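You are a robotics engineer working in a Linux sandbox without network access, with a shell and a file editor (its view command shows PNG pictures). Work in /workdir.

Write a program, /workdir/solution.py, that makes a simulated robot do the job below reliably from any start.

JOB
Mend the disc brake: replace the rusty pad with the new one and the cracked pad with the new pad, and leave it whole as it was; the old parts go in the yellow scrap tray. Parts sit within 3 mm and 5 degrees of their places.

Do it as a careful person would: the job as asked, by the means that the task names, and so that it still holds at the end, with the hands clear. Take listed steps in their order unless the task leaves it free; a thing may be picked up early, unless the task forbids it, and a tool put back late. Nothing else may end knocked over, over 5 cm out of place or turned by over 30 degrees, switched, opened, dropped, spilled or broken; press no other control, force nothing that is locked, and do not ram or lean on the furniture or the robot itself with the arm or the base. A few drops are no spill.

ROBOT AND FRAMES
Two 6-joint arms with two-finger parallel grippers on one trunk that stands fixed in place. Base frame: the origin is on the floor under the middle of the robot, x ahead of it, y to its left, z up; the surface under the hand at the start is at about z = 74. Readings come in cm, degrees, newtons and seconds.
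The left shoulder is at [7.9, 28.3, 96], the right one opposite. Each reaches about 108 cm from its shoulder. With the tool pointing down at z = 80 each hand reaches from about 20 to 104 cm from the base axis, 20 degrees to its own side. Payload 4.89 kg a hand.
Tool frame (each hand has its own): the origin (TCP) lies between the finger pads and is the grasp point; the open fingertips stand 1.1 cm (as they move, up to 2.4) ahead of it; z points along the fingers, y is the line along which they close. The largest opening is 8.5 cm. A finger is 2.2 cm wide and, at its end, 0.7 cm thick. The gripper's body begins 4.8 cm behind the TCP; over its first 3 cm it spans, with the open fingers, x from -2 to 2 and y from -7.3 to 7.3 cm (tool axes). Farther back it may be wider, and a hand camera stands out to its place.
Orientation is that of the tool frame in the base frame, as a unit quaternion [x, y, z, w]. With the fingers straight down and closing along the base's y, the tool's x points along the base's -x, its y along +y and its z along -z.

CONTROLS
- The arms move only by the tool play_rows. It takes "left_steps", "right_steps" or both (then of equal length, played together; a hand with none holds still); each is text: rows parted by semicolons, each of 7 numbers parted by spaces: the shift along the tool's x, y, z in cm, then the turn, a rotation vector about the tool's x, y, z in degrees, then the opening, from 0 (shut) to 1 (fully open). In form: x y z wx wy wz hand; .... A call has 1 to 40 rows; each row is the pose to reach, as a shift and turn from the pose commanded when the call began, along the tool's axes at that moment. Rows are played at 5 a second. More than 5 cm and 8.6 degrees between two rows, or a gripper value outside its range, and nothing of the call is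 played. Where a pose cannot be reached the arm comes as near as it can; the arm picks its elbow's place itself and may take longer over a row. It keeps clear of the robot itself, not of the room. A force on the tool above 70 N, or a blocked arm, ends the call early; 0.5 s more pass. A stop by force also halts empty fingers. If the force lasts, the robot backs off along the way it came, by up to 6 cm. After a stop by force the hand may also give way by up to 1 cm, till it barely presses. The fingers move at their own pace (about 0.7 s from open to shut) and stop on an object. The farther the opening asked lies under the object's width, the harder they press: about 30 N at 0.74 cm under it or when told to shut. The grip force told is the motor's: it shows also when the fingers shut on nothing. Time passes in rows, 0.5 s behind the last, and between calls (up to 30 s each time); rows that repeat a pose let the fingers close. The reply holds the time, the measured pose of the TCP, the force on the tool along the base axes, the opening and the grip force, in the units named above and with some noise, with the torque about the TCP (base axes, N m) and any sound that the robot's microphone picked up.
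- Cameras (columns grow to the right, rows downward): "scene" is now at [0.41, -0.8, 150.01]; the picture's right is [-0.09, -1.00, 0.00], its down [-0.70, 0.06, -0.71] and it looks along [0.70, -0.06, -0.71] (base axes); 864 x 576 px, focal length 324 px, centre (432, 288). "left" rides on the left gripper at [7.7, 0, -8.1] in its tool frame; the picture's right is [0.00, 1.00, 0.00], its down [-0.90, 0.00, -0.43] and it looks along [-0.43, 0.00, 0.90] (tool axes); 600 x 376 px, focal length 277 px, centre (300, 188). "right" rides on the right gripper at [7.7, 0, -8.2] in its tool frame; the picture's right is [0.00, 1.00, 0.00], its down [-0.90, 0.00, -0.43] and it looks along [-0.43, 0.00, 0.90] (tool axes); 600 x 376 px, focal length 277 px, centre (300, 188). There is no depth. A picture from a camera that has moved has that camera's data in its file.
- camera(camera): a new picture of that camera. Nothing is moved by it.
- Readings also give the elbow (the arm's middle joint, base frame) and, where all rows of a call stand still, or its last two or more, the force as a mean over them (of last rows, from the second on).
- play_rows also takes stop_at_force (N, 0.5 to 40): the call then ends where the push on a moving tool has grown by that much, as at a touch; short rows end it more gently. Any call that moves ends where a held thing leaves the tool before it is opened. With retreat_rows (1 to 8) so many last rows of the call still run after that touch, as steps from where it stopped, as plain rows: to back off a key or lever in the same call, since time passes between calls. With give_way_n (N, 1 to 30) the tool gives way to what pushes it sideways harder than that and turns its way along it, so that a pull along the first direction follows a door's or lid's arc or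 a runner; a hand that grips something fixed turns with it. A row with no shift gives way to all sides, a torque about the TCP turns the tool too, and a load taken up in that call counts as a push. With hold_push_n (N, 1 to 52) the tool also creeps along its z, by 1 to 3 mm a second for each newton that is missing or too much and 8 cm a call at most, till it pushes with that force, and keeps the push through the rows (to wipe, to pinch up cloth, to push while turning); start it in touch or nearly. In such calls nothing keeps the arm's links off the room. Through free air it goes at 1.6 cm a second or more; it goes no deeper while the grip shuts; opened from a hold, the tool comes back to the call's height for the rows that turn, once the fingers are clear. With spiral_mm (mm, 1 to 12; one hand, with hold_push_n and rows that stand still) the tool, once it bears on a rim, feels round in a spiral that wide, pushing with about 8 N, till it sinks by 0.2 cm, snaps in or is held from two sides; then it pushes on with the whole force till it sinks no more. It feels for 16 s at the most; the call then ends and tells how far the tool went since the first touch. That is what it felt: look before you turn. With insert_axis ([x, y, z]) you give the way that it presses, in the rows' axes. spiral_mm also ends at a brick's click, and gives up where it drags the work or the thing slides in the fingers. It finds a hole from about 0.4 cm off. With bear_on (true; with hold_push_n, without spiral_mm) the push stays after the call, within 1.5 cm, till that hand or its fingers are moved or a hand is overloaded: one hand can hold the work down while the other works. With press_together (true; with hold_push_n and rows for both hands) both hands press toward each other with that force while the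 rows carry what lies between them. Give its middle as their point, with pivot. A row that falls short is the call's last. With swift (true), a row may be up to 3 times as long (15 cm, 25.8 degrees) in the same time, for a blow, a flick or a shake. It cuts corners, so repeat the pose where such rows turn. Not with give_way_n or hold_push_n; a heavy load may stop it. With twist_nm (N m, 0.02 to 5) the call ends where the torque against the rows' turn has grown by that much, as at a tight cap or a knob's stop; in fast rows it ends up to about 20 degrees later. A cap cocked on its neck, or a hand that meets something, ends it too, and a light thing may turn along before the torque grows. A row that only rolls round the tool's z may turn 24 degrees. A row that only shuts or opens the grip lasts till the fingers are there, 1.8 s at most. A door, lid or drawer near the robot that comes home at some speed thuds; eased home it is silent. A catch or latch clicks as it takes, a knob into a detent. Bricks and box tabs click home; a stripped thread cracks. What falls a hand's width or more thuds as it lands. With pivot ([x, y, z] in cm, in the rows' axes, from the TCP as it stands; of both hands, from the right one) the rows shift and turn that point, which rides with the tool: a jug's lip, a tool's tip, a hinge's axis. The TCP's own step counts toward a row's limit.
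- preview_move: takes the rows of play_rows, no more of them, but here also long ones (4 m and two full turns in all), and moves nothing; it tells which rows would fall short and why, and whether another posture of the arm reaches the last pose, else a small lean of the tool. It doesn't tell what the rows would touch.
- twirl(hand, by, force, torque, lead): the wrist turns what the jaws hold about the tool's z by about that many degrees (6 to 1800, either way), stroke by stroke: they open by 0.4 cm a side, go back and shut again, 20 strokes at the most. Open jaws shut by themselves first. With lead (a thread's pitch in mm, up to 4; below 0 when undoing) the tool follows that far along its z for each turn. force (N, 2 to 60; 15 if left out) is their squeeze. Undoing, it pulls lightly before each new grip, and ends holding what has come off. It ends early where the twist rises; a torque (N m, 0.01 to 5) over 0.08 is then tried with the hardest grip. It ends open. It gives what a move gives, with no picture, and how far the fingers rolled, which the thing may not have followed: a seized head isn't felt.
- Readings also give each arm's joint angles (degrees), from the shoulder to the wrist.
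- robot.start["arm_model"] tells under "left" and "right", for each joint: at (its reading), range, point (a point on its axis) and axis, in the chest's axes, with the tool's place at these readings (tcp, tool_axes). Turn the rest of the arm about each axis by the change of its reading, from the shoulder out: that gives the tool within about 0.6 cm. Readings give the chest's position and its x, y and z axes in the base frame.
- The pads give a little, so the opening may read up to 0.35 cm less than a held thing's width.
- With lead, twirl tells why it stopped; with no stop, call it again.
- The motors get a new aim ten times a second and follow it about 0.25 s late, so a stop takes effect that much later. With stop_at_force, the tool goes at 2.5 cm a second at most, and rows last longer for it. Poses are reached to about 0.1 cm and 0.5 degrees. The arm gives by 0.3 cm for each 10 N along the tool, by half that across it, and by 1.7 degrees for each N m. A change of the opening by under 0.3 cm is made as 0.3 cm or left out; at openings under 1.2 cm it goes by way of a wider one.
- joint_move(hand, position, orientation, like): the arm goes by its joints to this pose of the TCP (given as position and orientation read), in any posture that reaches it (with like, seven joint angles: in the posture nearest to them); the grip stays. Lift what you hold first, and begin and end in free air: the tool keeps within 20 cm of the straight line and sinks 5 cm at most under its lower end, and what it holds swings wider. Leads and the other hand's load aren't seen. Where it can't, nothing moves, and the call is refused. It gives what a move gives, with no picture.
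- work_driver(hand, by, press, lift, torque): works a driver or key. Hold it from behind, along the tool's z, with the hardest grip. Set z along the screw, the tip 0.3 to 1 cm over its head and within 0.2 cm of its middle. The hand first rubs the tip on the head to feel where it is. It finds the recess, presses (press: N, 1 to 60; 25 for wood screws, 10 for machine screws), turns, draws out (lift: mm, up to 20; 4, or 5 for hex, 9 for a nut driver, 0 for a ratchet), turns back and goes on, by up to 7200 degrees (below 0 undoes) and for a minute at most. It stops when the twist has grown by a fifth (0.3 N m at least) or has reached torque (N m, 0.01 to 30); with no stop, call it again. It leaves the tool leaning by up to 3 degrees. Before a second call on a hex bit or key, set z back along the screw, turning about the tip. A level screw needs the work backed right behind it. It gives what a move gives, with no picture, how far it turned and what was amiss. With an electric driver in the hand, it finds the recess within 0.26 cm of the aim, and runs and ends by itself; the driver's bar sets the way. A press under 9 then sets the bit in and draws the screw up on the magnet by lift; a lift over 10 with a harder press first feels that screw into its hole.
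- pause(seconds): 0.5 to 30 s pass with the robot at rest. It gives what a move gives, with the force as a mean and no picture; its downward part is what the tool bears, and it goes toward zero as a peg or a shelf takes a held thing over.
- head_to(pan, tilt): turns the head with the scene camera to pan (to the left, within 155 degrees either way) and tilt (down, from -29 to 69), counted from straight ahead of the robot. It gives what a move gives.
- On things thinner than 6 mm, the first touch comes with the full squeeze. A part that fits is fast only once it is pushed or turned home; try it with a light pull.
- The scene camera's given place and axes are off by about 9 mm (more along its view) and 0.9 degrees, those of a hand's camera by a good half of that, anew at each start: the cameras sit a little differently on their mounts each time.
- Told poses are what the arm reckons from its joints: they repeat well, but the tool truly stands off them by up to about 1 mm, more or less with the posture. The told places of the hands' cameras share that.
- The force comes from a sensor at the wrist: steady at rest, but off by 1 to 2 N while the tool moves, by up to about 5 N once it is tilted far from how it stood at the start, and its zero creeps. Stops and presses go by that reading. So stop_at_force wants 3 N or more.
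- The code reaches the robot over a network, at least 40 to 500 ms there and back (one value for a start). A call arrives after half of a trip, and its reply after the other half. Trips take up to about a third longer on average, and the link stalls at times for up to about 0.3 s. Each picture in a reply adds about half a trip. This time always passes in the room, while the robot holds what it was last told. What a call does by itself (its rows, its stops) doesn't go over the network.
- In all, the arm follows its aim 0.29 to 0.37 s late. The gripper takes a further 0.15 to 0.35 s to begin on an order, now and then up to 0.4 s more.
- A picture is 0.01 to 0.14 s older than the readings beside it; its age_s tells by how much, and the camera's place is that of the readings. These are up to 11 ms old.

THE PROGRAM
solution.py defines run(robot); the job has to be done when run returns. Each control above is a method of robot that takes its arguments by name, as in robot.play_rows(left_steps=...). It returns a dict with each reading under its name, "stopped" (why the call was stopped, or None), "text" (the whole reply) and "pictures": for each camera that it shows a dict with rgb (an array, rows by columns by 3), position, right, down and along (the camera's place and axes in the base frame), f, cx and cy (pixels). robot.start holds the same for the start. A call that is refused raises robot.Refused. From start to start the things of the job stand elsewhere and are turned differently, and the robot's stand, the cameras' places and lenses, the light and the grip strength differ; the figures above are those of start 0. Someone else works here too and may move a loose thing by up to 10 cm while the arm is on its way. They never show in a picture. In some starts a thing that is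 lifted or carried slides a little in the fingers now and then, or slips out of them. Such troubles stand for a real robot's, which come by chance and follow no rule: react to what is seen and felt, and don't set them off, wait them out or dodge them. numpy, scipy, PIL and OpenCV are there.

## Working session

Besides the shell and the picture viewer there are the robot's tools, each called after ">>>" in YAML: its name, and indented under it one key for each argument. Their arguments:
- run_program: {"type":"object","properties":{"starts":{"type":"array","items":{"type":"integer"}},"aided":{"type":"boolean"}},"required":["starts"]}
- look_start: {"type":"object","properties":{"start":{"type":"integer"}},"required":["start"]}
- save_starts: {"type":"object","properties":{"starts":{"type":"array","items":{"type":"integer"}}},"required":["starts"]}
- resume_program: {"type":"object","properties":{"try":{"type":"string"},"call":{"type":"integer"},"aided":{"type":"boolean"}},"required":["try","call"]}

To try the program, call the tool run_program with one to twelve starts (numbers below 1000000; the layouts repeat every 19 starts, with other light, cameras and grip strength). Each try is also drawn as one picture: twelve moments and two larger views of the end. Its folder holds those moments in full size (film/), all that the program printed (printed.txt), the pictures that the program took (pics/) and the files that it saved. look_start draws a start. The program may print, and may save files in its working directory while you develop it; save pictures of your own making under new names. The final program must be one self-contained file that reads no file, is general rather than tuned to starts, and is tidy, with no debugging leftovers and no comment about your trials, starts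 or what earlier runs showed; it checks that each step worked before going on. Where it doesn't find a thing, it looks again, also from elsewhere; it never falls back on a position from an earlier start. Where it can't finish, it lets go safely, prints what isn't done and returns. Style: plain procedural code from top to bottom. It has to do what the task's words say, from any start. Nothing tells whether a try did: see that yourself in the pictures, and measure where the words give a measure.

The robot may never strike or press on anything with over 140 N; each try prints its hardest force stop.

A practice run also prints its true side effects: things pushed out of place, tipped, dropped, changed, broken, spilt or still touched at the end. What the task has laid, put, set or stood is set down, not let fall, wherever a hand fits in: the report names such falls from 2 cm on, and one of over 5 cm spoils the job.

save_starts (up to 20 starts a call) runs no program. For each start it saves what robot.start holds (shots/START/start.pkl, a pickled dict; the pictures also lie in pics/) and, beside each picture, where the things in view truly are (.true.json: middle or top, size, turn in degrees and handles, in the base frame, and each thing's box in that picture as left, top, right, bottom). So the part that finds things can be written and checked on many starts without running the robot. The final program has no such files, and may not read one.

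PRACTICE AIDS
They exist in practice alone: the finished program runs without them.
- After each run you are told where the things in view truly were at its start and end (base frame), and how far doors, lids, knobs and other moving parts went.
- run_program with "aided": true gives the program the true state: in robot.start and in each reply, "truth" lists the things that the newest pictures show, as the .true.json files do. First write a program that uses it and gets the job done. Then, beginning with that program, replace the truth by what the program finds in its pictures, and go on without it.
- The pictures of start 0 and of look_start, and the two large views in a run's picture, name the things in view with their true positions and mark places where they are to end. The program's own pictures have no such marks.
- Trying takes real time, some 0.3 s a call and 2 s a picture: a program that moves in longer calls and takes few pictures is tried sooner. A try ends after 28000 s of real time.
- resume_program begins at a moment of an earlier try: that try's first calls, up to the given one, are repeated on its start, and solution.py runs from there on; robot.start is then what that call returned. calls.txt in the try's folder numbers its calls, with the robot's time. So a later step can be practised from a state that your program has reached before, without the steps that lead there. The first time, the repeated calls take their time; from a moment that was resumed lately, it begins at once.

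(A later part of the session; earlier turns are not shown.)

>>> run_program:
  starts: [21,22,24,26,28,30,32,35]
  aided: true

```text
start 21: the program ran to its end; ended at 852 s after 343 calls; force stops 0; side effects: none; picture: runs/025_start21/film.png
truly, at the start (base frame, cm): red brake caliper middle [83.8, 13.0, 78.6], turned 69.0 degrees; new pad middle [86.5, 30.4, 78.9], turned 90.0 degrees; new pad middle [86.5, 24.6, 78.9], turned -90.0 degrees; pad spring middle [83.8, 13.0, 83.4], turned -111.0 degrees; pad pin middle [81.7, 13.0, 82.4], turned -111.0 degrees; pad pin middle [85.4, 11.5, 82.4], turned -111.0 degrees; rusty pad middle [84.3, 14.3, 81.1], turned 69.0 degrees; cracked pad middle [83.3, 11.7, 81.1], turned -111.0 degrees; yellow scrap tray top [89.5, -20.6, 74.4], turned -59.0 degrees; dowel pin middle [74.0, -42.0, 75.9], turned -90.0 degrees
truly, at the end (base frame, cm): red brake caliper middle [84.0, 13.0, 78.6], turned 71.0 degrees; new pad middle [84.6, 14.3, 81.1], turned 69.0 degrees; new pad middle [83.6, 11.7, 81.1], turned -111.0 degrees; pad spring middle [84.0, 13.0, 83.4], turned -112.0 degrees; pad pin middle [81.9, 12.9, 82.4], turned 158.0 degrees; pad pin middle [85.6, 11.6, 82.4], turned 157.0 degrees; rusty pad middle [86.2, -23.1, 75.1], turned 118.0 degrees; cracked pad middle [93.1, -19.2, 75.1], turned -62.0 degrees; yellow scrap tray top [89.5, -20.6, 74.4], turned -59.0 degrees; idler spindle middle [74.0, -50.5, 76.2], turned -90.0 degrees; drive gear middle [79.0, -50.5, 78.2], turned -90.0 degrees; relief spring middle [79.0, -46.0, 75.8], turned -90.0 degrees; relief plunger middle [79.0, -42.0, 75.6], turned -90.0 degrees
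#343 end t=852 real 1333

start 22: the program ran to its end; ended at 1009 s after 369 calls; force stops 0; side effects: none; picture: runs/025_start22/film.png
truly, at the start (base frame, cm): red brake caliper middle [77.1, -4.9, 78.6], turned 94.0 degrees; new pad middle [81.5, 15.4, 78.9], turned 90.0 degrees; new pad middle [81.5, 9.6, 78.9], turned -90.0 degrees; pad spring middle [77.1, -4.9, 83.4], turned -86.0 degrees; pad pin middle [75.2, -5.8, 82.4], turned -86.0 degrees; pad pin middle [79.2, -5.5, 82.4], turned -86.0 degrees; rusty pad middle [77.0, -3.5, 81.1], turned 94.0 degrees; cracked pad middle [77.2, -6.3, 81.1], turned -86.0 degrees; yellow scrap tray top [75.4, -35.5, 74.4], turned -84.0 degrees; yellow scrap tray middle [75.4, -35.5, 75.5], turned -84.0 degrees
truly, at the end (base frame, cm): red brake caliper middle [77.4, -4.9, 78.6], turned 93.0 degrees; new pad middle [77.2, -3.5, 81.1], turned 94.0 degrees; new pad middle [77.5, -6.2, 81.1], turned -86.0 degrees; pad spring middle [77.2, -5.0, 83.4], turned -86.0 degrees; pad pin middle [75.4, -5.8, 82.4], turned -175.0 degrees; pad pin middle [79.4, -5.6, 82.4], turned -177.0 degrees; rusty pad middle [71.6, -36.0, 75.1], turned 95.0 degrees; cracked pad middle [79.3, -35.6, 75.1], turned 95.0 degrees; yellow scrap tray top [75.4, -35.5, 74.4], turned -84.0 degrees; dowel pin middle [69.0, -57.0, 75.9], turned -90.0 degrees; dowel pin middle [69.0, -61.0, 75.9], turned -90.0 degrees; relief plunger middle [74.0, -57.0, 75.6], turned -90.0 degrees; idler spindle middle [69.0, -65.5, 76.2], turned -90.0 degrees; relief spring middle [74.0, -61.0, 75.8], turned -90.0 degrees; yellow scrap tray middle [75.4, -35.5, 75.5], turned -84.0 degrees; drive gear middle [74.0, -65.5, 78.2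], turned -90.0 degrees
#369 end t=1008 real 1492

start 24: the program ran to its end; ended at 914 s after 350 calls; force stops 0; side effects: none; picture: runs/025_start24/film.png
truly, at the start (base frame, cm): red brake caliper middle [83.4, -0.9, 78.6], turned 112.0 degrees; new pad middle [81.5, 20.4, 78.9], turned 90.0 degrees; new pad middle [81.5, 14.6, 78.9], turned -90.0 degrees; pad spring middle [83.4, -0.9, 83.4], turned -68.0 degrees; pad pin middle [81.8, -2.3, 82.4], turned -68.0 degrees; rusty pad middle [82.9, 0.4, 81.1], turned 112.0 degrees; cracked pad middle [83.9, -2.1, 81.1], turned -68.0 degrees; yellow scrap tray top [73.0, -28.1, 74.4], turned -89.0 degrees; yellow scrap tray middle [73.0, -28.1, 75.5], turned -89.0 degrees; dowel pin middle [69.0, -52.0, 75.9], turned -90.0 degrees; relief plunger middle [74.0, -52.0, 75.6], turned -90.0 degrees; dowel pin middle [69.0, -56.0, 75.9], turned -90.0 degrees; relief spring middle [74.0, -56.0, 75.8], turned -90.0 degrees; idler spindle middle [69.0, -60.5, 76.2], turned -90.0 degrees; drive gear middle [74.0, -60.5, 78.2], turned -90.0 degrees
truly, at the end (base frame, cm): red brake caliper middle [83.6, -0.9, 78.6], turned 115.0 degrees; new pad middle [83.1, 0.5, 81.1], turned 112.0 degrees; new pad middle [84.1, -2.1, 81.1], turned -68.0 degrees; pad spring middle [83.7, -0.9, 83.4], turned -67.0 degrees; pad pin middle [82.0, -2.3, 82.4], turned 22.0 degrees; pad pin middle [85.7, -0.8, 82.4], turned 24.0 degrees; rusty pad middle [69.3, -28.6, 75.1], turned -87.0 degrees; cracked pad middle [76.9, -28.5, 75.1], turned 92.0 degrees; yellow scrap tray top [73.0, -28.1, 74.4], turned -89.0 degrees; dowel pin middle [69.0, -52.0, 75.9], turned -90.0 degrees; dowel pin middle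 [69.0, -56.0, 75.9], turned -90.0 degrees; idler spindle middle [69.0, -60.5, 76.2], turned -90.0 degrees; relief plunger middle [74.0, -52.0, 75.6], turned -90.0 degrees; relief spring middle [74.0, -56.0, 75.8], turned -90.0 degrees; drive gear middle [74.0, -60.5, 78.2], turned -90.0 degrees; yellow scrap tray middle [73.0, -28.1, 75.5], turned -89.0 degrees
#350 end t=914 real 1351

start 26: the program ran to its end; ended at 874 s after 359 calls; force stops 0; side effects: none; picture: runs/025_start26/film.png
truly, at the start (base frame, cm): red brake caliper middle [85.5, 15.6, 78.6], turned 83.0 degrees; new pad middle [81.5, 35.4, 78.9], turned 90.0 degrees; new pad middle [81.5, 29.6, 78.9], turned -90.0 degrees; pad spring middle [85.5, 15.6, 83.4], turned -97.0 degrees; pad pin middle [83.5, 15.0, 82.4], turned -97.0 degrees; pad pin middle [87.4, 14.6, 82.4], turned -97.0 degrees; rusty pad middle [85.7, 17.0, 81.1], turned 83.0 degrees; cracked pad middle [85.4, 14.2, 81.1], turned -97.0 degrees; yellow scrap tray top [84.6, -10.0, 74.4], turned -71.0 degrees; dowel pin middle [69.0, -37.0, 75.9], turned -90.0 degrees; relief plunger middle [74.0, -37.0, 75.6], turned -90.0 degrees; dowel pin middle [69.0, -41.0, 75.9], turned -90.0 degrees; relief spring middle [74.0, -41.0, 75.8], turned -90.0 degrees; idler spindle middle [69.0, -45.5, 76.2], turned -90.0 degrees; yellow scrap tray middle [84.6, -10.0, 75.5], turned -71.0 degrees; drive gear middle [74.0, -45.5, 78.2], turned -90.0 degrees
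truly, at the end (base frame, cm): red brake caliper middle [85.8, 15.8, 78.6], turned 83.0 degrees; new pad middle [86.0, 17.2, 81.1], turned 84.0 degrees; new pad middle [85.6, 14.5, 81.1], turned -97.0 degrees; pad spring middle [85.8, 15.8, 83.4], turned -97.0 degrees; pad pin middle [83.7, 15.3, 82.4], turned -5.0 degrees; pad pin middle [87.7, 14.8, 82.4], turned -5.0 degrees; rusty pad middle [81.1, -11.8, 75.1], turned 108.0 degrees; cracked pad middle [88.5, -9.4, 75.1], turned 108.0 degrees; yellow scrap tray top [84.6, -10.0, 74.4], turned -71.0 degrees; idler spindle middle [69.0, -45.5, 76.2], turned -90.0 degrees; dowel pin middle [69.0, -41.0, 75.9], turned -90.0 degrees; dowel pin middle [69.0, -37.0, 75.9], turned -90.0 degrees; drive gear middle [74.0, -45.5, 78.2], turned -90.0 degrees; relief spring middle [74.0, -41.0, 75.8], turned -90.0 degrees; relief plunger middle [74.0, -37.0, 75.6], turned -90.0 degrees
#359 end t=874 real 1337

start 28: the program ran to its end; ended at 869 s after 343 calls; force stops 0; side effects: none; picture: runs/025_start28/film.png
truly, at the start (base frame, cm): red brake caliper middle [85.7, 13.9, 78.6], turned 47.0 degrees; new pad middle [86.5, 35.4, 78.9], turned 90.0 degrees; new pad middle [86.5, 29.6, 78.9], turned -90.0 degrees; pad spring middle [85.7, 13.9, 83.4], turned -133.0 degrees; pad pin middle [83.7, 14.7, 82.4], turned -133.0 degrees; pad pin middle [86.6, 12.0, 82.4], turned -133.0 degrees; rusty pad middle [86.6, 14.9, 81.1], turned 47.0 degrees; cracked pad middle [84.7, 12.9, 81.1], turned -133.0 degrees; yellow scrap tray top [80.3, -16.5, 74.4], turned -76.0 degrees; dowel pin middle [74.0, -37.0, 75.9], turned -90.0 degrees; yellow scrap tray middle [80.3, -16.5, 75.5], turned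 -76.0 degrees; dowel pin middle [74.0, -41.0, 75.9], turned -90.0 degrees; idler spindle middle [74.0, -45.5, 76.2], turned -90.0 degrees; relief spring middle [79.0, -41.0, 75.8], turned -90.0 degrees; drive gear middle [79.0, -45.5, 78.2], turned -90.0 degrees
truly, at the end (base frame, cm): red brake caliper middle [85.9, 14.0, 78.6], turned 47.0 degrees; new pad middle [86.8, 14.9, 81.1], turned 47.0 degrees; new pad middle [84.9, 12.9, 81.1], turned -133.0 degrees; pad spring middle [86.0, 13.9, 83.4], turned -133.0 degrees; pad pin middle [83.9, 14.8, 82.4], turned 135.0 degrees; pad pin middle [86.8, 12.0, 82.4], turned 135.0 degrees; rusty pad middle [76.8, -18.1, 75.1], turned 104.0 degrees; cracked pad middle [84.2, -16.1, 75.1], turned -76.0 degrees; yellow scrap tray top [80.3, -16.5, 74.4], turned -76.0 degrees; idler spindle middle [74.0, -45.5, 76.2], turned -90.0 degrees; dowel pin middle [74.0, -37.0, 75.9], turned -90.0 degrees; drive gear middle [79.0, -45.5, 78.2], turned -90.0 degrees; relief spring middle [79.0, -41.0, 75.8], turned -90.0 degrees; relief plunger middle [79.0, -37.0, 75.6], turned -90.0 degrees
#343 end t=869 real 1283

start 30: the program ran to its end; ended at 891 s after 359 calls; force stops 0; side effects: none; picture: runs/025_start30/film.png
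truly, at the start (base frame, cm): red brake caliper middle [85.0, 5.3, 78.6], turned 105.0 degrees; new pad middle [81.5, 25.4, 78.9], turned 90.0 degrees; new pad middle [81.5, 19.6, 78.9], turned -90.0 degrees; pad spring middle [85.0, 5.3, 83.4], turned -75.0 degrees; pad pin middle [83.3, 4.0, 82.4], turned -75.0 degrees; pad pin middle [87.2, 5.1, 82.4], turned -75.0 degrees; rusty pad middle [84.7, 6.7, 81.1], turned 105.0 degrees; cracked pad middle [85.4, 4.0, 81.1], turned -75.0 degrees; yellow scrap tray top [82.2, -22.4, 74.4], turned -80.0 degrees; dowel pin middle [69.0, -47.0, 75.9], turned -90.0 degrees; yellow scrap tray middle [82.2, -22.4, 75.5], turned -80.0 degrees; relief plunger middle [74.0, -47.0, 75.6], turned -90.0 degrees; dowel pin middle [69.0, -51.0, 75.9], turned -90.0 degrees
truly, at the end (base frame, cm): red brake caliper middle [85.2, 5.3, 78.6], turned 102.0 degrees; new pad middle [84.8, 6.7, 81.1], turned 105.0 degrees; new pad middle [85.5, 4.0, 81.1], turned -75.0 degrees; pad spring middle [85.0, 5.3, 83.4], turned -75.0 degrees; pad pin middle [83.5, 3.9, 82.4], turned -165.0 degrees; pad pin middle [87.3, 5.1, 82.4], turned -166.0 degrees; rusty pad middle [78.6, -24.1, 75.1], turned -81.0 degrees; cracked pad middle [86.1, -22.3, 75.1], turned 99.0 degrees; yellow scrap tray top [82.2, -22.4, 74.4], turned -80.0 degrees; idler spindle middle [69.0, -55.5, 76.2], turned -90.0 degrees; drive gear middle [74.0, -55.5, 78.2], turned -90.0 degrees; relief plunger middle [74.0, -47.0, 75.6], turned -90.0 degrees; relief spring middle [74.0, -51.0, 75.8], turned -90.0 degrees
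#359 end t=890 real 1341

start 32: the program ran to its end; ended at 150 s after 64 calls; force stops 0; side effects: bp rig is still touched; picture: runs/025_start32/film.png
truly, at the start (base frame, cm): red brake caliper middle [78.2, 10.9, 78.6], turned 90.0 degrees; new pad middle [81.5, 35.4, 78.9], turned 90.0 degrees; new pad middle [81.5, 29.6, 78.9], turned -90.0 degrees; pad spring middle [78.2, 10.9, 83.4], turned -90.0 degrees; pad pin middle [76.2, 10.1, 82.4], turned -90.0 degrees; pad pin middle [80.2, 10.1, 82.4], turned -90.0 degrees; rusty pad middle [78.2, 12.3, 81.1], turned 90.0 degrees; cracked pad middle [78.2, 9.5, 81.1], turned -90.0 degrees; yellow scrap tray top [79.0, -15.7, 74.4], turned -92.0 degrees; dowel pin middle [69.0, -37.0, 75.9], turned -90.0 degrees; dowel pin middle [69.0, -41.0, 75.9], turned -90.0 degrees; yellow scrap tray middle [79.0, -15.7, 75.5], turned -92.0 degrees; relief plunger middle [74.0, -37.0, 75.6], turned -90.0 degrees; relief spring middle [74.0, -41.0, 75.8], turned -90.0 degrees; idler spindle middle [69.0, -45.5, 76.2], turned -90.0 degrees
truly, at the end (base frame, cm): red brake caliper middle [78.3, 10.9, 78.6], turned -58.0 degrees; new pad middle [81.5, 35.4, 78.9], turned 90.0 degrees; pad spring middle [78.3, 10.9, 83.4], turned -90.0 degrees; pad pin middle [76.3, 10.1, 82.4], turned -87.0 degrees; pad pin middle [80.3, 10.1, 82.4], turned -87.0 degrees; rusty pad middle [78.2, 12.3, 81.1], turned 90.0 degrees; cracked pad middle [78.3, 9.5, 81.1], turned -90.0 degrees; yellow scrap tray middle [79.0, -15.7, 75.5], turned -92.0 degrees; brake leaflet middle [113.3, 23.4, 87.3], turned -86.0 degrees; pump cover middle [86.0, -38.5, 75.3], turned -90.0 degrees
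#64 ENDED BY the pin can't be gripped
#64 end t=150 real 190

start 35: the program ran to its end; ended at 945 s after 372 calls; force stops 0; side effects: none; picture: runs/025_start35/film.png
truly, at the start (base frame, cm): red brake caliper middle [80.6, 19.0, 78.6], turned 82.0 degrees; new pad middle [86.5, 35.4, 78.9], turned 90.0 degrees; new pad middle [86.5, 29.6, 78.9], turned -90.0 degrees; pad spring middle [80.6, 19.0, 83.4], turned -98.0 degrees; pad pin middle [78.5, 18.5, 82.4], turned -98.0 degrees; pad pin middle [82.5, 18.0, 82.4], turned -98.0 degrees; rusty pad middle [80.8, 20.4, 81.1], turned 82.0 degrees; cracked pad middle [80.4, 17.6, 81.1], turned -98.0 degrees; yellow scrap tray top [80.0, -13.9, 74.4], turned -77.0 degrees; yellow scrap tray middle [80.0, -13.9, 75.5], turned -77.0 degrees; dowel pin middle [74.0, -37.0, 75.9], turned -90.0 degrees; dowel pin middle [74.0, -41.0, 75.9], turned -90.0 degrees; relief plunger middle [79.0, -37.0, 75.6], turned -90.0 degrees
truly, at the end (base frame, cm): red brake caliper middle [80.8, 19.1, 78.6], turned 81.0 degrees; new pad middle [81.0, 20.5, 81.1], turned 82.0 degrees; new pad middle [80.6, 17.7, 81.1], turned -98.0 degrees; pad spring middle [80.7, 19.1, 83.4], turned -98.0 degrees; pad pin middle [78.8, 18.6, 82.4], turned 172.0 degrees; pad pin middle [82.7, 18.1, 82.4], turned 171.0 degrees; rusty pad middle [76.4, -15.3, 75.1], turned 104.0 degrees; cracked pad middle [83.9, -13.5, 75.1], turned -76.0 degrees; yellow scrap tray top [80.0, -13.9, 74.4], turned -77.0 degrees; idler spindle middle [74.0, -45.5, 76.2], turned -90.0 degrees; dowel pin middle [74.0, -37.0, 75.9], turned -90.0 degrees; drive gear middle [79.0, -45.5, 78.2], turned -90.0 degrees; relief plunger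 middle [79.0, -37.0, 75.6], turned -90.0 degrees
#372 end t=945 real 1400
```

```bash
cd /workdir && ls && wc -l src/*.py
```

```text
chk1.py
crop.py
dev.py
e1.py
e10.py
e2.py
e3.py
e4.py
e5.py
e6.py
e7.py
e8.py
e9.py
fit0.py
hooks.py
kin.py
lay.py
lg.py
lib0.py
lib1.py
mk.sh
mont.py
pics
reach.py
reach2.py
runs
shots
solution.py
src
src_022
start0
summ.py
t1.py
t2.py
t3.py
t4.py
t5.py
t6.py
tools.py
tr.sh
v
x0.npy
x1.py
x2.py
   78 src/a_geo.py
   54 src/b_models.py
  167 src/c_see.py
  211 src/d_arm.py
  132 src/e_find.py
  379 src/f_skills.py
   40 src/g_run.py
 1061 total
```

```bash
cd /workdir && cat src/a_geo.py src/b_models.py
```

```text
"""Replace both pads of the disc brake and put the old ones in the scrap tray.

Lengths are in cm, angles in degrees, forces in N. A place is a 4x4 matrix in
the base frame. The caliper's own axes are u (along the disc), v (along the
pins, away from their heads) and z (up from the table).
"""
import contextlib
import itertools

import cv2
import numpy as np
from scipy.optimize import least_squares
from scipy.spatial.transform import Rotation

TABLE = 74.0
HANDS = ("left", "right")
UP = np.array([0.0, 0.0, 1.0])


class Trouble(Exception):
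    """A step could not be done."""


class Dropped(Trouble):
    """The part that a hand held is gone."""


state = {}


# ---------------------------------------------------------------- geometry

def shift(x=0.0, y=0.0, z=0.0):
    place = np.eye(4)
    place[:3, 3] = x, y, z
    return place


def turn(axis, degrees):
    place = np.eye(4)
    place[:3, :3] = Rotation.from_euler(axis, degrees, degrees=True).as_matrix()
    return place


def on_table(x, y, yaw):
    return shift(x, y, TABLE) @ turn("z", yaw)


def flat(place):
    """The x, y and yaw of a place."""
    return np.array([*place[:2, 3], np.degrees(np.arctan2(place[1, 0], place[0, 0]))])


def apply(place, points):
    return np.asarray(points, float) @ place[:3, :3].T + place[:3, 3]


def inverse(place):
    return np.linalg.inv(place)


def unit(vectors):
    return vectors / np.linalg.norm(vectors, axis=-1, keepdims=True)


def wrap(degrees):
    return (degrees + 180) % 360 - 180


def rotation_vector(matrix):
    return Rotation.from_matrix(matrix[:3, :3]).as_rotvec(degrees=True)


def pointing(heading, pitch=0.0, lean=0.0):
    """Fingers down; tipped toward the heading by pitch, then toward x by lean."""
    return turn("y", -lean) @ turn("z", heading) @ turn("y", 180 - pitch)


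# ---------------------------------------------------------------- the things

def box(x, y, z, colour=None):
    """A box by its spans; a single number is a half width. Without colour it only hides."""
    spans = np.array([(-s, s) if np.isscalar(s) else sorted(s) for s in (x, y, z)], float)
    return spans[:, 0], spans[:, 1], colour


def placed(model, place):
    """The boxes of a model after a shift and whole quarter turns."""
    return [box(*apply(place, [low, high]).T, colour) for low, high, colour in model]


SIDES = (-1, 1)
CALIPER = [
    box(11.24, 5.6, (0.05, 0.8), "blue"),
    *[box(4.53, (s * 2.12, s * 3.39), (7.0, 9.2), "red") for s in SIDES],
    *[box((s * 3.16, s * 4.53), 2.12, (7.0, 9.2), "red") for s in SIDES],
    *[box(4.4, (s * 2.2, s * 4.6), (0.8, 7.0)) for s in SIDES],
    *[box((s * 3.3, s * 4.4), 2.2, (0.8, 7.0)) for s in SIDES],
    *[box(1.8, (s * 4.6, s * 5.6), (2.3, 6.0)) for s in SIDES],
    *[box((s * 1.4, s * 2.6), (-5.2, -3.4), (7.8, 9.0)) for s in SIDES],
    box(10.0, 0.6, (0.8, 3.0)), box(8.3, 0.6, (3.0, 5.2)), box(6.3, 0.6, (5.2, 6.8)),
    box(0.9, 2.1, (9.3, 11.5)),
]
PAD = [
    box(3.1, 0.25, (0, 6.5), "blue"), box(0.9, 0.25, (6.5, 8.7), "blue"),
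    box(2.9, (-1.15, -0.25), (0.1, 5.0), "dark"),
]
IN_RACK = {s: shift(0, s * 3.35, 0.58) @ turn("z", 90 - s * 90) for s in SIDES}
RACK = [box(4.5, 6.0, (0, 2.2), "plain"), *placed(PAD, IN_RACK[-1]), *placed(PAD, IN_RACK[1])]
BLOCK = [box(4.2, 3.1, (0, 1.6), "plain"),
         *[box(x, 3.1, (1.99, 2.0), "bright") for x in ((-4.2, -2.33), (-1.67, 1.67), (2.33, 4.2))]]
TRAY = [
    box(8.8, 6.8, (0, 0.4), "yellow"),
    *[box((s * 8.7, s * (8.9 + w)), 6.9 + w, z, "yellow") for s in SIDES for w, z in ((0, (0, 2.7)), (0.6, (2.7, 3)))],
    *[box(8.9 + w, (s * 6.7, s * (6.9 + w)), z, "yellow") for s in SIDES for w, z in ((0, (0, 2.7)), (0.6, (2.7, 3)))],
]
SPRING = [
    box(0.7, 1.5, (3.05, 3.2), "steel"),
    *[box((s * 0.6, s * 2.75), 1.5, (0, 0.15), "steel") for s in SIDES],
    *[box((s * 2.65, s * 2.8), 1.5, (0, 0.8), "steel") for s in SIDES],
]
PIN = [box(0.45, (-1.8, 0), 0.4, "steel"), box(0.2, (0, 6.7), 0.15, "steel")]
PARTS = {
    "pin": {"model": PIN, "width": 1.2, "opening": 2.4},
    "spring": {"model": SPRING, "width": 1.4, "opening": 2.8},
    "pad": {"model": PAD, "width": 1.8, "opening": 3.2},
}
PAD_SEAT = {s: shift(0, s * 1.83, 2.8) @ turn("z", 90 - s * 90) for s in SIDES}
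PIN_SEAT = {s: shift(s * 2.0, -3.4, 8.4) for s in SIDES}
SPRING_SEAT = shift(z=7.78)
```

```bash
cd /workdir && cat src/c_see.py
```

```text
# ---------------------------------------------------------------- seeing

def make_view(name, picture, opening):
    """A picture with its camera's told place and one map for each colour."""
    rgb = cv2.GaussianBlur(picture["rgb"].astype(np.float32), (0, 0), 0.6)
    r, g, b = np.moveaxis(rgb + 8, 2, 0)
    ramp = lambda value, low, high: np.clip((value - low) / (high - low), 0, 1)
    maps = {
        "red": ramp(1 - np.maximum(g, b) / r, 0.35, 0.65),
        "blue": ramp((b - r) / (b + r), 0.0, 0.25),
        "yellow": ramp(1 - b / np.minimum(r, g), 0.45, 0.65) * ramp(g / r, 0.55, 0.68),
        "steel": ramp(np.log(r / b), 0.5, 0.25) * ramp(np.log(r / b), -0.7, -0.4) * ramp(r + g + b, 60, 110),
        "dark": ramp(np.maximum(r, b), 150, 80),
        "bright": 3 * np.log(g),
    }
    left, _, right = np.linalg.svd(np.array([picture[k] for k in ("right", "down", "along")]).T)
    told = shift(*picture["position"])
    told[:3, :3] = left @ right
    rows, columns = np.indices(r.shape)
    clear = np.ones(r.shape, np.float32)
    if name in HANDS:
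        clear[(rows > 212 + 2 * opening) & (abs(columns - picture["cx"]) > 12 * opening - 22)] = 0
    return {"name": name, "rgb": rgb, "maps": maps, "clear": clear, "told": told,
            "f": picture["f"], "centre": np.array([picture["cx"], picture["cy"]])}


def camera_place(view, mount=None):
    """Where the camera really is: the told place, corrected by the error of its mount."""
    mount = state["mount"][view["name"]] if mount is None else mount
    error = shift(*mount[:3])
    error[:3, :3] = Rotation.from_rotvec(mount[3:], degrees=True).as_matrix()
    return view["told"] @ error


def project(view, points, mount=None):
    local = apply(inverse(camera_place(view, mount)), points)
    return view["centre"] + view["f"] * local[..., :2] / np.maximum(local[..., 2:], 0.1)


def sample(image, pixels):
    at = (pixels.reshape(-1, pixels.shape[-2], 2) - 0.5).astype(np.float32)
    return cv2.remap(image, at, None, cv2.INTER_LINEAR).reshape(pixels.shape[:-1] + image.shape[2:])


def crossings(model, eye, points):
    """For each sight line and box: where the line enters it (1 is at the point), else infinity."""
    lows, highs = (np.array([part[k] for part in model]) for k in (0, 1))
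    lines = (points - eye)[:, None] + 1e-9
    a, b = (lows - eye) / lines, (highs - eye) / lines
    enter, leave = np.minimum(a, b).max(2), np.maximum(a, b).min(2)
    return np.where((enter < leave) & (leave > 0), enter, np.inf)


def outline(model, eye, spacing):
    """Points on the visible colour borders of a model, their outward directions and colours."""
    points, outward, owners = [], [], []
    for index, (low, high, colour) in enumerate(model):
        ends, facing = (low, high), (eye < low, eye > high)
        for along, i, j in itertools.product(range(3), (0, 1), (0, 1)) if colour not in (None, "plain") else ():
            a, b = (along + 1) % 3, (along + 2) % 3
            count = int((high[along] - low[along]) / spacing + 0.3)
            if count and facing[i][a] != facing[j][b]:
                edge = np.empty((count, 3))
                edge[:, along] = np.linspace(low[along], high[along], count + 2)[1:-1]
                edge[:, a], edge[:, b] = ends[i][a], ends[j][b]
                side = unit(np.cross(edge - eye, np.eye(3)[along]))
                points.append(edge)
                outward.append(side * np.sign(side[0] @ (edge[0] - (low + high) / 2)))
                owners += [index] * count
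    points, outward = np.vstack(points), np.vstack(outward)
    palette = np.array([str(part[2]) for part in model])
    colours = palette[owners]
    inside, outside = (crossings(model, eye, points + s * outward) for s in (-0.1, 0.1))
    inside[np.arange(len(points)), owners] = outside[np.arange(len(points)), owners] = np.inf
    behind = palette[outside.argmin(1)]
    stands_out = np.isinf(outside.min(1)) | (behind != colours) & (behind != "None")
    keep = (np.minimum(inside, outside).min(1) > 0.985) & stands_out
    return points[keep], outward[keep], colours[keep]


def contrast(view, inner, outer, colours):
    """How much more of its colour each inner pixel shows than its outer partner."""
    result = np.zeros(inner.shape[:-1], np.float32)
    for colour in set(colours):
        mine = colours == colour
        here, there = (sample(view["maps"][colour], pixels[..., mine, :]) for pixels in (inner, outer))
        result[..., mine] = np.clip(here - there, -1, 1)
    return result * sample(view["clear"], inner) * sample(view["clear"], outer)


def search(view, model, guess, reach, sweep, step):
    """The x, y and yaw within reach and sweep of the guess at which the model fits best."""
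    radius = max(np.abs([part[k][:2] for part in model for k in (0, 1)]).max(), 4.0)
    best = np.array(guess, float)
    eye = camera_place(view)[:3, 3]
    pixel = np.linalg.norm(eye - [*best[:2], TABLE]) / view["f"]
    while True:
        turn_step = np.degrees(step / radius) * 1.3
        offsets = step * np.arange(-round(reach / step), round(reach / step) + 1)
        grid = np.array([(x, y, 0) for x in offsets for y in offsets])[:, None]
        found = []
        for yaw in best[2] + turn_step * np.arange(-round(sweep / turn_step), round(sweep / turn_step) + 1):
            place = on_table(*best[:2], yaw)
            points, outward, colours = outline(model, apply(inverse(place), eye), radius / 10)
            width = max(0.8 * step, 1.2 * pixel)
            inner, outer = (project(view, apply(place, points + s * outward) + grid) for s in (-width, width))
            scores = contrast(view, inner, outer, colours).mean(1)
            found.append((scores.max(), *(best[:2] + grid[scores.argmax(), 0, :2]), yaw))
        score, *best = max(found)
        best = np.array(best)
        if step < 1.5 * pixel:
            return best, score
        reach, sweep, step = 1.3 * step, 1.3 * turn_step, step / 2.5


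def borders(view, model, place, span):
    """Model points, the pixels where the picture shows their borders, and the borders' normals."""
    points, outward, colours = outline(model, apply(inverse(place), camera_place(view)[:3, 3]), 0.3)
    pixels = project(view, apply(place, points))
    normals = unit(project(view, apply(place, points + 0.05 * outward)) - pixels)
    steps = np.arange(-span - 1, span + 1.01, 0.25)
    lines = pixels + steps[:, None, None] * normals
    profile = sum(sample(view["rgb"], lines + s * normals[:, ::-1] * [1, -1]) for s in (-1.2, 0, 1.2))
    slope = np.linalg.norm(profile[8:] - profile[:-8], axis=2)
    match = contrast(view, lines[4:-4] - 2 * normals, lines[4:-4] + 2 * normals, colours)
    peak = (slope[1:-1] >= slope[2:]) & (slope[1:-1] >= slope[:-2]) & (slope[1:-1] > 20)
    merit = peak * match[1:-1] * np.sqrt(slope[1:-1])
    i, k = merit.argmax(0) + 1, np.arange(len(points))
    before, top, after = slope[i - 1, k], slope[i, k], slope[i + 1, k]
    offset = steps[i + 4] + 0.125 * (before - after) / np.minimum(before - 2 * top + after, -1e-6)
    seen = peak[i - 1, k] & (match[i, k] > 0.25)
    return points[seen], (pixels + offset[:, None] * normals)[seen], normals[seen], sample(view["clear"], pixels[None]).sum()


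def misfit(view, place, found, mount=None):
    points, pixels, normals = found[:3]
    return ((project(view, apply(place, points), mount) - pixels) * normals).sum(1)


def refine(views, model, guess):
    """The place that fits the borders best, and the share of the outline that bears it out."""
    pose = np.array(guess, float)
    for span in (3, 2, 1.5):
        found = [borders(view, model, on_table(*pose), span) for view in views]
        start = pose
        errors = lambda p: np.concatenate(
            [misfit(view, on_table(*p), f) for view, f in zip(views, found)] + [(p - start) * [1, 1, 0.1]])
        pose = least_squares(errors, pose, loss="cauchy", f_scale=span / 4).x
    share = (abs(errors(pose)[:-3]) < 0.8).sum() / max(sum(f[3] for f in found), 30)
    return on_table(*pose), share


def calibrate(views, place):
    """Fit a hand camera's mount error and the caliper's place to several views of it."""
    name = views[0]["name"]
    places = [on_table(*search(view, CALIPER, flat(place), 2.0, 5, 0.5)[0]) for view in views]
    values = np.r_[flat(place), state["mount"][name]]
    for span in (5, 4, 2.5, 1.5, 1.5):
        found = [borders(view, CALIPER, seen_at, span) for view, seen_at in zip(views, places)]
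        errors = lambda p: np.concatenate(
            [misfit(view, on_table(*p[:3]), f, p[3:]) for view, f in zip(views, found)] + [p[3:]])
        values = least_squares(errors, values, loss="cauchy", f_scale=span / 3).x
        state["mount"][name] = values[3:]
        places = [on_table(*values[:3])] * len(views)
    return places[0]
```

```bash
cd /workdir && cat src/d_arm.py
```

```text
# ---------------------------------------------------------------- reach and room

def joints_for(hand, place):
    """The six joint angles that put the tool at a place, or None."""
    arm = state["arms"][hand]
    bearing = np.degrees(np.arctan2(*(place[:3, 3] - arm["point"][0])[1::-1]))
    angles = arm["at"].copy()
    angles[0] = arm["axis"][0, 2] * bearing - 12
    angles[5] = angles[0] - arm["axis"][0, 2] * split(place)[1]
    for _ in range(30):
        chain, axes, points = np.eye(4), [], []
        for axis, point, change in zip(arm["axis"], arm["point"], np.radians(angles - arm["at"])):
            axes.append(chain[:3, :3] @ axis)
            points.append(apply(chain, point))
            joint = np.eye(4)
            joint[:3, :3] = cv2.Rodrigues(axis * change)[0]
            joint[:3, 3] = point - joint[:3, :3] @ point
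            chain = chain @ joint
        now, axes = chain @ arm["tool"], np.array(axes)
        error = np.r_[place[:3, 3] - now[:3, 3], 20 * np.radians(rotation_vector(place @ inverse(now)))]
        if np.linalg.norm(error) < 0.05:
            angles[5] = wrap(angles[5])
            return angles
        jacobian = np.r_[np.cross(axes, now[:3, 3] - points).T, 20 * axes.T]
        change = np.degrees(np.linalg.solve(jacobian.T @ jacobian + 0.5 * np.eye(6), jacobian.T @ error))
        angles += change * min(1, 20 / abs(change).max())
    return None


def ease(hand, places):
    """Degrees by which the arm stays off its limits and its stretched postures at these places."""
    least, limits = 90, state["arms"][hand]["range"]
    for place in places:
        angles = joints_for(hand, place)
        if angles is None:
            return -1
        least = min(least, angles[2], 80 - abs(angles[4] - 90) + 10,
                    2 * (angles - limits[:, 0])[[0, 1, 3, 5]].min(), 2 * (limits[:, 1] - angles).min())
    return least


def hand_shape(opening):
    """Points over the fingers, body and camera of a hand, in its tool frame."""
    half = opening / 2
    parts = [box(2.0, 6.3 + half / 4, (-7.8, -4.8)), box(1.8, 4.5 + half / 1.6, (-4.8, -3.2)),
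             box(4.0, 4.5, (-20, -7.8)), box((4, 10.2), 2.4, (-11.5, -7.2))]
    for s in SIDES:
        parts += [box(1.1, (s * half, s * (half + 0.75)), (0.8, 2.4)),
                  box(1.1, (s * half, s * (half + 1.4)), (-1.6, 0.8)),
                  box(1.6, (s * half, s * (half + 2.6)), (-3.2, -1.6))]
    return filled(parts)


def filled(model):
    spans = [[np.linspace(a, b, min(int((b - a) / 0.6) + 2, 7)) for a, b in zip(low, high)] for low, high, _ in model]
    return np.vstack([list(itertools.product(*s)) for s in spans])


def clearance(points, skip=()):
    """The least distance from these points to the known things; inside one, the depth under its top."""
    least = 99.0
    for name, place in state["places"].items():
        if name not in skip:
            lows, highs = (np.array([part[k] for part in state["models"][name]]) for k in (0, 1))
            local = apply(inverse(place), points)[:, None]
            gaps = np.linalg.norm(np.maximum(np.maximum(lows - local, local - highs), 0), axis=2)
            least = min(least, np.where(gaps > 0, gaps, (local - highs)[..., 2]).min())
    return least


def room(places, opening, skip=()):
    """How far a hand at these places keeps from the table and the things on it."""
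    points = np.vstack([apply(place, hand_shape(opening)) for place in places])
    return min(clearance(points, skip), points[:, 2].min() - TABLE + 0.5)


def choose(options, what):
    """The first of (choice, hand, places, room) that is comfortable, else the least awkward."""
    best = (0, None)
    for choice, hand, places, gap in options:
        merit = min(gap / 0.6, 1) if gap > 0.6 * best[0] else 0
        merit = merit and min(merit, (ease(hand, places) - 6) / 22)
        if merit >= 1:
            return choice
        best = max(best, (merit, choice), key=lambda entry: entry[0])
    if best[1] is None:
        raise Trouble(f"no arm has the reach and the room to {what}")
    return best[1]


def load_shape(hand):
    """Points over the part that a hand holds, in its tool frame."""
    held = state["held"][hand]
    return apply(held["at"], filled(PARTS[held["kind"]]["model"])) if held else np.zeros((0, 3))


def raised(hand, place):
    """The place, lifted until the hand and its load would pass over everything."""
    points = np.vstack([hand_shape(8.5 * state["grip"][hand]), load_shape(hand)])
    return shift(z=max(0, TABLE + 13 - apply(place, points)[:, 2].min())) @ place


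# ---------------------------------------------------------------- moving

def reading(hand, name):
    return np.array(state["reply"][f"{hand}_{name}"])


def tool(hand):
    place = shift(*reading(hand, "position"))
    place[:3, :3] = Rotation.from_quat(reading(hand, "orientation")).as_matrix()
    return place


def load_on(hand, axes):
    """Force and torque on the tool, along the axes of a place."""
    force = state["reply"].get(f"{hand}_mean force", reading(hand, "force"))
    return np.array([force, reading(hand, "torque")]) @ axes[:3, :3]


def split(place):
    """A tool's orientation as its tilt from straight down and its heading."""
    axis = np.cross(-UP, place[:3, 2])
    tilt = axis * np.arccos(np.clip(-place[2, 2], -1, 1)) / max(np.linalg.norm(axis), 1e-9)
    upright = Rotation.from_rotvec(-tilt).apply(-place[:3, 0])
    return tilt, np.degrees(np.arctan2(upright[1], upright[0]))


def play(hand, rows, **options):
    """Play rows of shift and turn; False if a touch ended them early."""
    text = ";".join(" ".join(f"{value:.4f}" for value in (*row, state["grip"][hand])) for row in rows)
    state["reply"] = state["robot"].play_rows(**{f"{hand}_steps": text}, **options)
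    stopped = state["reply"]["stopped"]
    state["snapped"] |= "snap" in state["reply"]["text"]
    if state["held"][hand] and (reading(hand, "opening") < 0.25 or "left the tool" in (stopped or "")):
        state["held"][hand] = None
        raise Dropped("a part slipped out of the fingers")
    if stopped and "stop_at_force" not in options:
        raise Trouble(stopped)
    return not stopped


def move(hand, goal, step=4.0, guard=None, rest=2):
    """Go straight to the goal; with a guard, stop at a touch of that force and return False."""
    start = tool(hand)
    (tilt_from, heading), (tilt_to, final) = split(start), split(goal)
    swing = wrap(final - heading)
    angles = joints_for(hand, goal) if abs(swing) > 20 else None
    if angles is not None:
        now = reading(hand, "joint angles")
        by_joints = state["arms"][hand]["axis"][0, 2] * (angles[0] - angles[5] - now[0] + now[6])
        swing += 360 * round((by_joints - swing) / 360)
    angle = abs(swing) + np.degrees(np.linalg.norm(tilt_to - tilt_from))
    distance = np.linalg.norm(goal[:3, 3] - start[:3, 3])
    needed = max(distance / step, angle / min(8, 12 * step))
    legs = int(needed / 22) + 1
    count = int(np.ceil(1.5 * needed / legs + 0.01))
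    last = start
    for leg in range(legs):
        rows, back = [], inverse(last)
        for t in np.arange(1, count + 1) / count:
            t = (leg + t * t * (3 - 2 * t)) / legs
            last = shift(*start[:3, 3] + t * (goal - start)[:3, 3])
            last[:3, :3] = Rotation.from_rotvec(tilt_from + t * (tilt_to - tilt_from)).as_matrix()
            last = last @ pointing(heading + t * swing)
            rows.append([*(back @ last)[:3, 3], *rotation_vector(back @ last)])
        if not play(hand, rows + rows[-1:] * rest, **({"stop_at_force": guard} if guard else {})):
            return False
    return True


def settle(hand, goal, step=4.0, within=0.15):
    """Go through free air to the goal and take out what is left of the error."""
    for _ in range(3):
        move(hand, goal, step, rest=3)
        error = inverse(goal) @ tool(hand)
        off = max(np.linalg.norm(error[:3, 3]), np.linalg.norm(rotation_vector(error)) / 5)
        if off < within:
            break
    if off > 0.5 + within:
        raise Trouble(f"the {hand} arm fell short of a pose")


def travel(hand, goal, within=0.3):
    """Go up, over the things on the table and down to the goal."""
    start = tool(hand)
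    between = inverse(start) @ goal
    if np.linalg.norm((goal - start)[:2, 3]) > 1.5 or np.linalg.norm(rotation_vector(between)) > 6:
        for place, high in ((start, raised(hand, start)), (goal, raised(hand, goal))):
            if high[2, 3] > place[2, 3] + 0.3:
                move(hand, high, rest=0)
    settle(hand, goal, within=within)


def nudge(hand, axes, offset, **options):
    """Move the tool by an offset along the axes of a place."""
    return move(hand, shift(*axes[:3, :3] @ offset) @ tool(hand), **options)


def set_fingers(hand, opening):
    if state["grip"][hand] != opening / 8.5:
        state["grip"][hand] = opening / 8.5
        play(hand, [np.zeros(6)] * 6)


def park(hand):
    place = shift(50, 46 if hand == "left" else -46, TABLE + 33) @ pointing(0)
    if np.linalg.norm((tool(hand) - place)[:3, 3]) > 2:
        travel(hand, place, within=1)
```

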